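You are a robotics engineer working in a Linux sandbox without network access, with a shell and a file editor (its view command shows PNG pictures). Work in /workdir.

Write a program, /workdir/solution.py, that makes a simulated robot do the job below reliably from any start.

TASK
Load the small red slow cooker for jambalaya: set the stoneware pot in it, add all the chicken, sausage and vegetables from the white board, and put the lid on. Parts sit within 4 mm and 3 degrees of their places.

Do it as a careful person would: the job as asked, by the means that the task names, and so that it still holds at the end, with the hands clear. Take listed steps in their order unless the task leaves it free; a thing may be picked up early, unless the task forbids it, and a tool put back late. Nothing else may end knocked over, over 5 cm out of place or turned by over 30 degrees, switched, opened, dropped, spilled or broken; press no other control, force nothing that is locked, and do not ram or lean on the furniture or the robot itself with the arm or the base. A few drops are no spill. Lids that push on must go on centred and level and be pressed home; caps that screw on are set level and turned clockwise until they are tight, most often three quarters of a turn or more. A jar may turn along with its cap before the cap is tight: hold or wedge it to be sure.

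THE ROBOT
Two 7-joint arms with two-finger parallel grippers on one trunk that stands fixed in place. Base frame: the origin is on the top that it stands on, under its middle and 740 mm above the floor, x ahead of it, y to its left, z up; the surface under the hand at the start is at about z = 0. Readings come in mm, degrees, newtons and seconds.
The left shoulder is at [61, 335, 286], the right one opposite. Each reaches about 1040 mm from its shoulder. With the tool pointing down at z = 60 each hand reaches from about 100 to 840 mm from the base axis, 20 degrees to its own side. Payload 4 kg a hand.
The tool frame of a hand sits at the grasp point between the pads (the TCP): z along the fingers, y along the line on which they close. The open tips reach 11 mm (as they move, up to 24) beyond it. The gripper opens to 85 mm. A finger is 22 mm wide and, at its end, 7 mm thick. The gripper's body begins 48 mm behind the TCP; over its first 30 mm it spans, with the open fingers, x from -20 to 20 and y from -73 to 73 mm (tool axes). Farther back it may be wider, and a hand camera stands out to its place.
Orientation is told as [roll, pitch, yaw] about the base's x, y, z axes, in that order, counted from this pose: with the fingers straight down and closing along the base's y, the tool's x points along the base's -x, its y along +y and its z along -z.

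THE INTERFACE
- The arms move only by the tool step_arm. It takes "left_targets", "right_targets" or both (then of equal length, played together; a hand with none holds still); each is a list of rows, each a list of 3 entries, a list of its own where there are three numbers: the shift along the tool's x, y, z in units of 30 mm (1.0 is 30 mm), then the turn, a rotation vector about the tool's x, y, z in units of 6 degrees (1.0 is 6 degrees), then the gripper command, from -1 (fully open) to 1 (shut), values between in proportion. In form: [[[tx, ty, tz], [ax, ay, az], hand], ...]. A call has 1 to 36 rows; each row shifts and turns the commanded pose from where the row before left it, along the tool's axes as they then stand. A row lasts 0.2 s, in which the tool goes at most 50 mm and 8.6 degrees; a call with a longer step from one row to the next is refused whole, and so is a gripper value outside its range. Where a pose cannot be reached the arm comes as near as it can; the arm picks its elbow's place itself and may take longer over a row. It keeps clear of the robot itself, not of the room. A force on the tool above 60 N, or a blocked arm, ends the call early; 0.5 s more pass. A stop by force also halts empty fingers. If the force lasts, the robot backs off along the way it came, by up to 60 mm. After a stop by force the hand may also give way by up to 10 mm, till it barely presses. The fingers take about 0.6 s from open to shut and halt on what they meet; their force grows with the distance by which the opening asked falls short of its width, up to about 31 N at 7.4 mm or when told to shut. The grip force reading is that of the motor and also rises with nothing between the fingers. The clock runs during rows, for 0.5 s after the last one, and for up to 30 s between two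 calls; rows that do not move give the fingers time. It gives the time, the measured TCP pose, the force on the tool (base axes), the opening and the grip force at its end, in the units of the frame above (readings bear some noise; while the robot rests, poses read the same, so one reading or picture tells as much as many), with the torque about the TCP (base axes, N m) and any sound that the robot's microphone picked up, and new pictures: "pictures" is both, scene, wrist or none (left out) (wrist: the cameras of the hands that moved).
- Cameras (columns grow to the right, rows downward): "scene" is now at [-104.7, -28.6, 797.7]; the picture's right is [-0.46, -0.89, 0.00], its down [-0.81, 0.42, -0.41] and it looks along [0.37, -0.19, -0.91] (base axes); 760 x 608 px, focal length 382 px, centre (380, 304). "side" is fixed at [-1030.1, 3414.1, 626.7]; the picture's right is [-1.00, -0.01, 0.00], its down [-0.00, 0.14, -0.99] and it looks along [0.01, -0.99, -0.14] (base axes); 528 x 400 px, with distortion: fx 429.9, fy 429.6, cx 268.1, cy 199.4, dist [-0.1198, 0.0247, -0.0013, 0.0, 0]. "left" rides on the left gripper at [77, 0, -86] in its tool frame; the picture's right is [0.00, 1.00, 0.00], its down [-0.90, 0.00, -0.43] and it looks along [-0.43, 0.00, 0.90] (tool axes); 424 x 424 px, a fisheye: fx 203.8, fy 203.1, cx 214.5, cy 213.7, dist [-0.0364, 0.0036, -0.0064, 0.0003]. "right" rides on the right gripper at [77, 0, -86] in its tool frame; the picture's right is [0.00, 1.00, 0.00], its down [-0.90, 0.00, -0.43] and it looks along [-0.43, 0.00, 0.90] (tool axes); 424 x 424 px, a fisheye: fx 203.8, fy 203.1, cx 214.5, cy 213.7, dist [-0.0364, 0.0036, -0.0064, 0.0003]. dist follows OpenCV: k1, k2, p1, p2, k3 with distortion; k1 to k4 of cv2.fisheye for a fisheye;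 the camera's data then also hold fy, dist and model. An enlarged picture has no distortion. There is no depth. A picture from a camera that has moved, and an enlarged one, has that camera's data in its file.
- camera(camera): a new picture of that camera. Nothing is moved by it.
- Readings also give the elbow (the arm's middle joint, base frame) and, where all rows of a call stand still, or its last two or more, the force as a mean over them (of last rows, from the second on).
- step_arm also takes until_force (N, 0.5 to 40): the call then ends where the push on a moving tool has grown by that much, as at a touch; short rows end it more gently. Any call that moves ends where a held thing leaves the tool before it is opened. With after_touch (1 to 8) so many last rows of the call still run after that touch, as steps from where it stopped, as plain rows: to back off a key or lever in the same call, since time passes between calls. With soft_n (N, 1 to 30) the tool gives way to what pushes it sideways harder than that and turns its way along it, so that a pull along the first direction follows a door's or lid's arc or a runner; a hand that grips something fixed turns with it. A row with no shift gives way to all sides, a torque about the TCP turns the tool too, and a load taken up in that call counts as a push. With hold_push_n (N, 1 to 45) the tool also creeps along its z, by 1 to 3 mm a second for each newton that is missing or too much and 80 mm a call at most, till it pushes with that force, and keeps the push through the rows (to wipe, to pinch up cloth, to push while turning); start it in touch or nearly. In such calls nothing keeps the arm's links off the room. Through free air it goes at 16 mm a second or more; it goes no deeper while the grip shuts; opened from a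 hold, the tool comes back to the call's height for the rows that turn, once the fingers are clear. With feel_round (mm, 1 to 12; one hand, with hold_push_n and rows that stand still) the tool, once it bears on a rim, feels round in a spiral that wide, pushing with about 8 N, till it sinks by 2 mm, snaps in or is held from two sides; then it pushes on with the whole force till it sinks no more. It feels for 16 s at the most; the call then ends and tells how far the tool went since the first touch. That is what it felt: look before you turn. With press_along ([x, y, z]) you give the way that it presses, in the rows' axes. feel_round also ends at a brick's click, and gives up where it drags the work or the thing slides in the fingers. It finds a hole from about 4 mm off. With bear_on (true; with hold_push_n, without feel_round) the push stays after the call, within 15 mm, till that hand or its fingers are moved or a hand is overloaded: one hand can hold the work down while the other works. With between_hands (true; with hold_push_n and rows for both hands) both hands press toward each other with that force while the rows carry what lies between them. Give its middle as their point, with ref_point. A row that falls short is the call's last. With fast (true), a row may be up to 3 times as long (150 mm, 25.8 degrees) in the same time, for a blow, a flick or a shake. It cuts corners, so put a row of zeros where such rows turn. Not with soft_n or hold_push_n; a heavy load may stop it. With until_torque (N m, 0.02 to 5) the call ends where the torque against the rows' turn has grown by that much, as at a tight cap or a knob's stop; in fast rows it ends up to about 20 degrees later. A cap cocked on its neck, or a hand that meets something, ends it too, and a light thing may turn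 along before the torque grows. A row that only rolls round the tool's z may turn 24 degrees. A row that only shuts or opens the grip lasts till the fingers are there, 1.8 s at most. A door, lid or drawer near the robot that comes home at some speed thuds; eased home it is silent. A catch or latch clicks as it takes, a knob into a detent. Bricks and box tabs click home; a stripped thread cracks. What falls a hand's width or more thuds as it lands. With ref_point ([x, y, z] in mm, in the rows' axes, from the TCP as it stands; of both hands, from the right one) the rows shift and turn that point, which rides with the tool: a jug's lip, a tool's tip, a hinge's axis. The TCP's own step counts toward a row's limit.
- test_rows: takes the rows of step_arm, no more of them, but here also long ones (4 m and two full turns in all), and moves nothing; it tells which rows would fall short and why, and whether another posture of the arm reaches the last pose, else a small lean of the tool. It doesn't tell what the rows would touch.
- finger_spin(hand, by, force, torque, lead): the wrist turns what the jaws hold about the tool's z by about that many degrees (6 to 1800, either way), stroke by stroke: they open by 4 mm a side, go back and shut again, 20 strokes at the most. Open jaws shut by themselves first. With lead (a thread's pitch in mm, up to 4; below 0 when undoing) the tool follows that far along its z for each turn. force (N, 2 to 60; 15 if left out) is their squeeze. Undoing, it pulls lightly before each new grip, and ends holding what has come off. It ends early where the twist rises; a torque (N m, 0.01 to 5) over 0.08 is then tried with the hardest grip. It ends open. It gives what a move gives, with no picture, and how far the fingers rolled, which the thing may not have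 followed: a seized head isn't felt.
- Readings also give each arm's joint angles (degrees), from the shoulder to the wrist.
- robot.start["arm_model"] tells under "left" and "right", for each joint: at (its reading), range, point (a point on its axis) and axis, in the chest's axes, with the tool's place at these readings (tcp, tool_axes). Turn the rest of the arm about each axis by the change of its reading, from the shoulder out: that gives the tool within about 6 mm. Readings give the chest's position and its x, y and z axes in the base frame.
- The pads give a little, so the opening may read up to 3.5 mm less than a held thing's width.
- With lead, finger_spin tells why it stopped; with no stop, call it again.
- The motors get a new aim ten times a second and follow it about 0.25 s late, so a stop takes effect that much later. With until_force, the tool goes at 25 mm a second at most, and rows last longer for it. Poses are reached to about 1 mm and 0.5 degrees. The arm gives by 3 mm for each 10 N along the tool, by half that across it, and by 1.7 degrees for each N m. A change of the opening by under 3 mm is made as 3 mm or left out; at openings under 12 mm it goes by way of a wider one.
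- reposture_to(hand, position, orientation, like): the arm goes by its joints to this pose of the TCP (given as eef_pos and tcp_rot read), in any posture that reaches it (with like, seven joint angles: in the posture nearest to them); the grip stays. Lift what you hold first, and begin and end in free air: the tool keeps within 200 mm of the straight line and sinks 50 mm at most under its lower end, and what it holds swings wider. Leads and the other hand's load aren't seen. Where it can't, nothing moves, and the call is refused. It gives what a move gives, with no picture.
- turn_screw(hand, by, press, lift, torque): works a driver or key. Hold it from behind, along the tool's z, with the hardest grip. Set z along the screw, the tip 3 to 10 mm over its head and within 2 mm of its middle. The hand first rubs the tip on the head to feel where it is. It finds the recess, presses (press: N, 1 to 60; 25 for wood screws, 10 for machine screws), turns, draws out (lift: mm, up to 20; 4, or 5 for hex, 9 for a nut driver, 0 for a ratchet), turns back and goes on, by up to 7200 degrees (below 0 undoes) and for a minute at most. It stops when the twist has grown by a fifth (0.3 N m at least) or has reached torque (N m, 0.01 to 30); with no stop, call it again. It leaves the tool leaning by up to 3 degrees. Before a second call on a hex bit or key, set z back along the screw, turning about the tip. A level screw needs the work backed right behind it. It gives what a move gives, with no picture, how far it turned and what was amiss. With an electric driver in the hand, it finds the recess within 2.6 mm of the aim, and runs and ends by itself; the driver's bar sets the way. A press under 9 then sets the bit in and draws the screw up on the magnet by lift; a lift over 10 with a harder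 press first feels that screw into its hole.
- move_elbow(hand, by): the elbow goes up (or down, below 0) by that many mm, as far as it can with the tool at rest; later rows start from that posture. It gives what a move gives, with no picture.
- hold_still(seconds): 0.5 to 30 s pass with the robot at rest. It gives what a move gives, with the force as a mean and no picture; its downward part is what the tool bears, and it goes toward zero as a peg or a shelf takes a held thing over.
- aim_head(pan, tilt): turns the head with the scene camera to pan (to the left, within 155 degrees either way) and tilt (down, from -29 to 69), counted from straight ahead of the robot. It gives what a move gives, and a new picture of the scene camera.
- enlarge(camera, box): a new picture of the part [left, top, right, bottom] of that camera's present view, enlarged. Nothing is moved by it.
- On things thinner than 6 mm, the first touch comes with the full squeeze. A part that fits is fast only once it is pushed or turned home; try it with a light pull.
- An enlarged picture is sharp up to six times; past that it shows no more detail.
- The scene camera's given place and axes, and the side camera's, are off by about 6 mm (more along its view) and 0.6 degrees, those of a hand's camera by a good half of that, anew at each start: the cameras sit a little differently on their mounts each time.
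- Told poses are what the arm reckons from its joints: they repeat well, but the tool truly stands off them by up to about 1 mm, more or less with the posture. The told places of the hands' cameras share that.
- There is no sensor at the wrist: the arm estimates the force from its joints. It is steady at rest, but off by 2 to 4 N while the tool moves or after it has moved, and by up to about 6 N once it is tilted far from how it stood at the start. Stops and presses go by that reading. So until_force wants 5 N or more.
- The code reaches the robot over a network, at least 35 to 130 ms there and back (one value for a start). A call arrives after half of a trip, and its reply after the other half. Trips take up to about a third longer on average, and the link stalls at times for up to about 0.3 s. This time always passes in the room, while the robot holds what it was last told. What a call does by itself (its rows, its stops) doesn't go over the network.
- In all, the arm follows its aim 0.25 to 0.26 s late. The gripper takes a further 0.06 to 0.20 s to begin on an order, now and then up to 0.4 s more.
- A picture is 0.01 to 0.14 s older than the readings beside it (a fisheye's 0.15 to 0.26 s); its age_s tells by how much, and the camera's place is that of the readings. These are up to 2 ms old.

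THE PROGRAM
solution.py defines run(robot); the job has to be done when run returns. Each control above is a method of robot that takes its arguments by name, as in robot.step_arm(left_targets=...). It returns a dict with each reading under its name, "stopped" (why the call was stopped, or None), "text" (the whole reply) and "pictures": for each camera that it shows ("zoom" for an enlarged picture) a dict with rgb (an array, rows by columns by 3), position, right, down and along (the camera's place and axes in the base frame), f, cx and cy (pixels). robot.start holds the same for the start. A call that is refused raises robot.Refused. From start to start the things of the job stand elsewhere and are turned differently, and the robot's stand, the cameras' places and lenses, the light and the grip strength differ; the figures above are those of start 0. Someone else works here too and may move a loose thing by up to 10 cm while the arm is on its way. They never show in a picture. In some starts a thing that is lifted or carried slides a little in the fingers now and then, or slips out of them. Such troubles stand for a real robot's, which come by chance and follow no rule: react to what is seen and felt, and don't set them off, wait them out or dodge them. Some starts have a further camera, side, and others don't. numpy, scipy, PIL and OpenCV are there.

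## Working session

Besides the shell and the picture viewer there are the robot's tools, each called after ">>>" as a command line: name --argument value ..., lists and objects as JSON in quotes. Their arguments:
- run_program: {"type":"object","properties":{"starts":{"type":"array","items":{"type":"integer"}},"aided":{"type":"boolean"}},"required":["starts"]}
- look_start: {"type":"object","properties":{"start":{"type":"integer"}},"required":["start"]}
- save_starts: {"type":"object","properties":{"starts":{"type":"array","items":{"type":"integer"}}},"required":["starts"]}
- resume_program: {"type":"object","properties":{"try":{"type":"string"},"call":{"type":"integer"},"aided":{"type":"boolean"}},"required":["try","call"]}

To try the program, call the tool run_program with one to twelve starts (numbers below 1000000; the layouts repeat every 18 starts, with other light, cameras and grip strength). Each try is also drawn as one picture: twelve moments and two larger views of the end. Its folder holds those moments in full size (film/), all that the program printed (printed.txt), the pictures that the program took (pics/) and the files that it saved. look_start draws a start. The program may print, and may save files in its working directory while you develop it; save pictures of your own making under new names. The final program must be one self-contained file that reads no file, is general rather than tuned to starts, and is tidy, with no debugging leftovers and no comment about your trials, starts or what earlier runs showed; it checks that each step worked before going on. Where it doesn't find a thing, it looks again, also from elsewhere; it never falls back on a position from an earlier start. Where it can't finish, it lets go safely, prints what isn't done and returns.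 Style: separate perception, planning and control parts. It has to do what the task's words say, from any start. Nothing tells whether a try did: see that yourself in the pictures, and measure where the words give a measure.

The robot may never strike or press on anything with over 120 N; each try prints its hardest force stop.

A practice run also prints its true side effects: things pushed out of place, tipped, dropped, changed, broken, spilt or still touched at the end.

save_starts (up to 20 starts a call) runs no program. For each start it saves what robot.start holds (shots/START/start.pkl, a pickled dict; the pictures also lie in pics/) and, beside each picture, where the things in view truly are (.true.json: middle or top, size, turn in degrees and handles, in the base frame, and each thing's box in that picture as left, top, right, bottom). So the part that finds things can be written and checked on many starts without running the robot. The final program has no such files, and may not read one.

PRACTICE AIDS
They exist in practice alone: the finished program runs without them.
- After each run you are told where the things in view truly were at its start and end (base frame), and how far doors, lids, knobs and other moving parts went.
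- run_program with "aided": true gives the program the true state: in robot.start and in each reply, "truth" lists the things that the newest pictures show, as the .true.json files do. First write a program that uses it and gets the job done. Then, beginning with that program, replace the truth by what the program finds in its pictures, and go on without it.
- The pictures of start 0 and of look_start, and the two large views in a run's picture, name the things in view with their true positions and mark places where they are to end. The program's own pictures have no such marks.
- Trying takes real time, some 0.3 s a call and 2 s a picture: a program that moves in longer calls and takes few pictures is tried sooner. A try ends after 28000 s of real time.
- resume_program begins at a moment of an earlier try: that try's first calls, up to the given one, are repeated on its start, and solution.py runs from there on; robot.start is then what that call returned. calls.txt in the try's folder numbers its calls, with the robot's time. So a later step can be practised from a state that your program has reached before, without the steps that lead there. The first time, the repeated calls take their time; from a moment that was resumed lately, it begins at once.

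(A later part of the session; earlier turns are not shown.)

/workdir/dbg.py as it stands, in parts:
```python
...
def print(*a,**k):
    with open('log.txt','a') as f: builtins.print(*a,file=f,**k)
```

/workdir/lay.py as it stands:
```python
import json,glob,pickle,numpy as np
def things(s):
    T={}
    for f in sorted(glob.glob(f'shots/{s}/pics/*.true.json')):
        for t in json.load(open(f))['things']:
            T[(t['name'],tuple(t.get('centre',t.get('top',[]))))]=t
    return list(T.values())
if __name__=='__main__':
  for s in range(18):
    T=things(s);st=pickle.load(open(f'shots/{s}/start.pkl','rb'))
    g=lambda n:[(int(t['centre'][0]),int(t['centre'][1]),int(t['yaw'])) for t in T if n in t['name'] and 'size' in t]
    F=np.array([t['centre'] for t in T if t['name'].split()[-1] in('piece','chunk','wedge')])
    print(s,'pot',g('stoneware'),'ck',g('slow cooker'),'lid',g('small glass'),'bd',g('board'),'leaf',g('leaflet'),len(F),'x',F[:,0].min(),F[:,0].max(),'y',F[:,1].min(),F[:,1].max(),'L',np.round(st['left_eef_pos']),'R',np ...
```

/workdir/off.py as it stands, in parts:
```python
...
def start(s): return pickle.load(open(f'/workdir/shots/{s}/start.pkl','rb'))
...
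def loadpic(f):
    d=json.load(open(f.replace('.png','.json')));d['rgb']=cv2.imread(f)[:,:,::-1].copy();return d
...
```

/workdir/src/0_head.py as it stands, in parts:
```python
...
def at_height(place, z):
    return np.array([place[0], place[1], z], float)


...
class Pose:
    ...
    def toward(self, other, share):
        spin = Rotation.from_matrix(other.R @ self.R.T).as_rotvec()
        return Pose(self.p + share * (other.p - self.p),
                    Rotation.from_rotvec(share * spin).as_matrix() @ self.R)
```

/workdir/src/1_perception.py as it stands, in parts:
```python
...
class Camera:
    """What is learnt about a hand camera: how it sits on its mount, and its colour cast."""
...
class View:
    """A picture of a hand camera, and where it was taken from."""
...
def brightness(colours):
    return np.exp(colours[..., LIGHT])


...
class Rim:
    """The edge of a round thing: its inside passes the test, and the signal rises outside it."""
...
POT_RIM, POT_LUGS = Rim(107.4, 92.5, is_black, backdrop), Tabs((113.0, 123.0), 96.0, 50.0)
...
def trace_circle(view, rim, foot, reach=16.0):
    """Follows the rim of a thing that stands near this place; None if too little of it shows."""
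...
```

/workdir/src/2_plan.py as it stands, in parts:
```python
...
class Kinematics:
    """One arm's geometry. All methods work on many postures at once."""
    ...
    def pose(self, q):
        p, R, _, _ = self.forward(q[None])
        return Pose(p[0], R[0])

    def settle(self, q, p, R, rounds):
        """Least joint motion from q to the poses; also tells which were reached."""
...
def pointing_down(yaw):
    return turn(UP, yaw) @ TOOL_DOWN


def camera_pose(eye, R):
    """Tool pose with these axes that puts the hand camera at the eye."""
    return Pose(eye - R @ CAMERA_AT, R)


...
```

View /workdir/v/a.png

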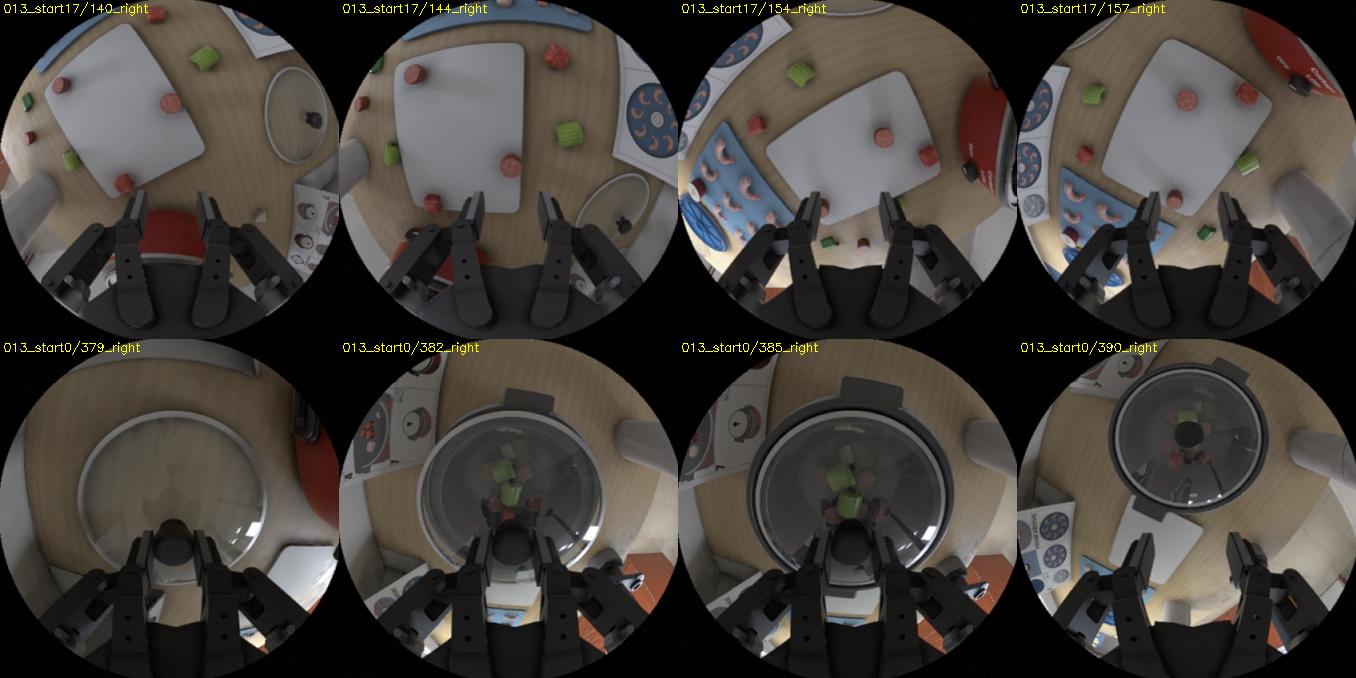

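```bash
cd /workdir && grep -B3 '! 380' runs/013_start17/log.txt | cut -c1-200; grep 'begin path' runs/013_start17/log.txt | tail -5 | cut -c1-220; python - <<'E'
from off import *
st=start(17);k=Kinematics(st,'right')
q=np.array([[-35,-6,51,106,5,78,-6.]]);p0=k.pose(q[0]);
for q0 in ([-35,-6,51,106,5,78,-6.],[-84,-2,6,105,0,78,0.]):
  for yaw in (-60,-90):
    q=np.array([q0]);p0=k.pose(q[0]);g=camera_pose(np.array([194,-300.,470]),pointing_down(yaw));print(g.p)
    for s in np.linspace(0,1,23)[1:]:
        a=p0.toward(g,s);q,ok=k.settle(q,a.p[None],a.R[None],2)
        if round(s*22)%4==2:print('  ',a.p,q[0],ok)
# lid band
for s,ns in((0,(382,385,390)),(5,None)):
    d=f'runs/013_start{s}/pics/';fs=sorted(glob.glob(d+'*_right.png'))[-3:];cam=Camera();View(loadpic(d+'000_right.png'),cam)
    import re
    cam.mount=np.array(eval(re.search(r'calib 4 (\[.*?\])',open(f'runs/013_start{s}/log.txt').read()).group(1))[:6])
    c={0:(300,-188),5:(348,-292)}[s]
    for f,z in zip(fs,(159,124,124)):
        v=View(loadpic(f),cam)
        for rim in(Rim(90,5,None,brightness),Rim(96,5,None,lambda c:-brightness(c))):
            t=trace_circle(v,rim,at_height(c,z),10);print(s,z,t and (t.centre[:2]-c,round(t.radius,1),round(t.share,2)),end=' | ')
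        t=trace_circle(v,POT_RIM,at_height(c,36),10);print(t and (t.centre[:2]-c,round(t.radius,1),round(t.share,2)))
E
```

```text
    [pic call 372 ['left'] ]
    [pic call 375 ['left'] ]
    [pic call 378 ['left'] ]
    ! 380 step_arm right hand out of reach, approached as far as the arm can: row 22 (row 22: joint 6, 7 at its end (1 is at the shoulder); short by 22.0 mm and 8.0 degrees)
  begin path 0 score 4.6 None r 470.8 [202.6, -168.1, 106.2] [0.1, -24.0, -157.4] err [0.5 0.2] F [1.9, 1.3, 0.2] M [-0.19, 0.03, -0.03] w 52.8 q [ 48  26  12 126 -13  53  -3]
  begin path 0 score 4.5 None r 510.5 [226.9, -266.4, 98.5] [0.3, -42.2, -120.3] err [0.7 0.3] F [3.6, 1.3, 0.2] M [-0.07, 0.58, -0.12] w 51.1 q [ 47  37   7 122  11  61  12]
  begin path 0 score 4.3 None r 581.3 [326.5, -408.5, 98.0] [0.0, -42.1, -179.9] err [1.1 0.1] F [2.4, 3.0, -0.9] M [-0.53, 0.3, 0.28] w 49.7 q [ -4  45   8 100   3  77  11]
  begin path 0 score 27.9 out of reach r 664.2 [169.4, -237.1, 373.2] [0.2, -0.3, -56.1] err [0. 0.] F [2.1, -0.5, 0.2] M [0.07, 0.03, 0.11] w 30.4 q [ -85  -53  -23  111  -21  118 -175]
  begin path 1 score 36.2 None r 676.1 [60.3, -619.5, 330.4] [0.2, -0.1, 90.0] err [0.7 0.2] F [1.8, 0.2, 0.4] M [0.18, 0.13, -0.02] w 30.4 q [-84  -2   6 105   0  78   0]
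[ 232.5 -366.7  384. ]
   [  72.5 -595.7  334.6] [-35.4  -9.9  43.8 107.9   7.1  79.6 -26.9] [ True]
   [ 104.5 -549.9  344.5] [-39.2 -15.   28.9 110.6   7.3  82.9 -65.1] [ True]
   [ 136.5 -504.1  354.3] [ -44.2  -18.1   14.4  111.8    4.4   86.  -101. ] [ True]
   [ 168.5 -458.3  364.2] [ -50.   -20.2    0.2  111.5   -0.    88.8 -135.5] [ True]
   [ 200.5 -412.5  374.1] [ -57.1  -21.9  -14.1  109.8   -5.3   91.6 -169. ] [ True]
   [ 232.5 -366.7  384. ] [ -66.1  -23.7  -28.3  106.5  -11.1   94.5 -201.1] [ True]
[ 194. -377.  384.]
   [  69.  -596.6  334.6] [-36.   -9.8  44.1 107.8   7.1  79.6 -28.7] [ True]
   [  94.  -552.7  344.5] [-41.2 -14.9  29.5 110.5   7.4  82.9 -70.7] [ True]
   [ 119.  -508.8  354.3] [ -48.1  -18.5   15.3  112.     4.8   86.2 -110. ] [ True]
   [ 144.  -464.8  364.2] [ -56.3  -21.6    1.3  112.2    0.4   89.5 -147.3] [ True]
   [ 169.  -420.9  374.1] [ -66.4  -25.   -12.3  111.3   -5.2   93.2 -182.5] [ True]
   [ 194. -377.  384.] [ -79.   -29.9  -24.4  109.1  -12.    98.3 -214.2] [ True]
[ 232.5 -366.7  384. ]
   [  76.7 -594.6  331.5] [-83.   -5.2   3.6 107.   -0.   79.2 -17. ] [ True]
   [ 107.9 -549.   342. ] [-83.2 -11.3  -3.4 109.9  -1.3  82.1 -50.8] [ True]
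   [ 139.  -503.4  352.5] [-86.4 -17.  -12.6 111.3  -4.3  85.7 -83.6] [ True]
   [ 170.2 -457.8  363. ] [ -92.7  -23.   -22.8  111.1   -9.2   90.3 -113.9] [ True]
   [ 201.3 -412.3  373.5] [-102.2  -30.5  -31.5  109.5  -15.8   96.9 -140.4] [ True]
   [ 232.5 -366.7  384. ] [-112.8  -40.3  -35.3  106.4  -23.   106.9 -162.7] [ True]
[ 194. -377.  384.]
   [  73.2 -595.5  331.5] [-82.2  -5.1   4.8 106.9   0.3  79.2  13.3] [ True]
   [  97.4 -551.8  342. ] [-76.6 -11.2   3.1 109.8   0.7  82.3  38.7] [ True]
   [ 121.5 -508.1  352.5] [-68.6 -16.7   1.7 111.6   0.6  85.8  61.9] [ True]
   [ 145.7 -464.4  363. ] [-58.5 -21.1  -0.5 112.2  -0.   89.5  82.6] [ True]
   [ 169.8 -420.7  373.5] [-47.2 -23.8  -3.6 111.5  -1.4  92.6 101.2] [ True]
   [ 194. -377.  384.] [-35.4 -24.3  -7.4 109.6  -3.   94.5 118.4] [ True]Traceback (most recent call last):
  File "<stdin>", line 14, in <module>
AttributeError: 'NoneType' object has no attribute 'group'
```

```bash
cd /workdir && python - <<'E'
from off import *
import re
for s in(0,5):
    d=f'runs/013_start{s}/pics/';fs=sorted(glob.glob(d+'*_right.png'))[-3:];cam=Camera();View(loadpic(d+'000_right.png'),cam)
    cam.mount=np.array(eval(re.search(r'calib \d (\[.*?\])',open(f'runs/013_start{s}/log.txt').read()).group(1))[:6])
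    c={0:(300,-188),5:(348,-292)}[s]
    for f,z in zip(fs,(159,124,124)):
        v=View(loadpic(f),cam)
        for rim in(Rim(90,5,None,brightness),Rim(96,5,None,lambda c:-brightness(c))):
            t=trace_circle(v,rim,at_height(c,z),10);print(s,z,t and (t.centre[:2]-c,round(t.radius,1),round(t.share,2)),end=' | ')
        t=trace_circle(v,POT_RIM,at_height(c,36),10);print(t and (t.centre[:2]-c,round(t.radius,1),round(t.share,2)))
E
grep -h 'stands\|calib\|align\|pot plan' runs/013_start{0,17}/log.txt
```

```text
0 159 (array([0.4, 1.9]), np.float64(91.9), np.float64(0.52)) | 0 159 (array([0.6, 1.7]), np.float64(96.8), np.float64(0.39)) | (array([-0.4, -2.8]), np.float64(108.1), np.float64(0.11))
0 124 (array([-0.2,  1.2]), np.float64(91.8), np.float64(0.52)) | 0 124 (array([-0.1,  1.1]), np.float64(96.9), np.float64(0.52)) | (array([-0.3,  0.3]), np.float64(109.1), np.float64(0.3))
0 124 (array([0.9, 1.4]), np.float64(91.3), np.float64(0.97)) | 0 124 (array([0.8, 1.4]), np.float64(96.4), np.float64(0.97)) | (array([0.8, 0.7]), np.float64(108.6), np.float64(0.79))
5 159 (array([-0.8,  0.4]), np.float64(90.7), np.float64(0.54)) | 5 159 (array([-0.7,  0.4]), np.float64(95.7), np.float64(0.53)) | (array([2.1, 2.5]), np.float64(107.4), np.float64(0.33))
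5 124 (array([-0.4,  0.1]), np.float64(91.2), np.float64(0.54)) | 5 124 (array([-0.4,  0.1]), np.float64(96.4), np.float64(0.54)) | (array([1. , 1.4]), np.float64(108.2), np.float64(0.39))
5 124 (array([-0. ,  0.5]), np.float64(91.0), np.float64(0.98)) | 5 124 (array([-0.1,  0.6]), np.float64(96.2), np.float64(0.98)) | (array([0.1, 1. ]), np.float64(108.2), np.float64(0.84))
  calib 3 [-1.1, -1.06, 9.99, -0.1, 0.01, 0.33, 298.85, -188.52] [0.41, 0.4, 0.49]
pot plan 8.6 aside -38
  stands (0.24, array([-2.6,  1.8, 92.5]), 110.6)
  stands (0.36, array([ -0.6,  -0.8, 116.5]), 113.9)
align 1.8 0.7
  stands (0.69, array([-1.1,  1.2,  3. ]), 97.7)
  calib 4 [0.12, -0.76, -5.14, 0.09, -0.03, -0.27, 233.06, -583.83] [0.31, 0.33, 0.47, 0.29]
pot plan 12.2 aside 38
  stands (0.23, array([-1.9,  3.7, 92.5]), 110.5)
  stands (0.37, array([  0.9,   0.8, 116.5]), 114.2)
align 1.2 0.3
```

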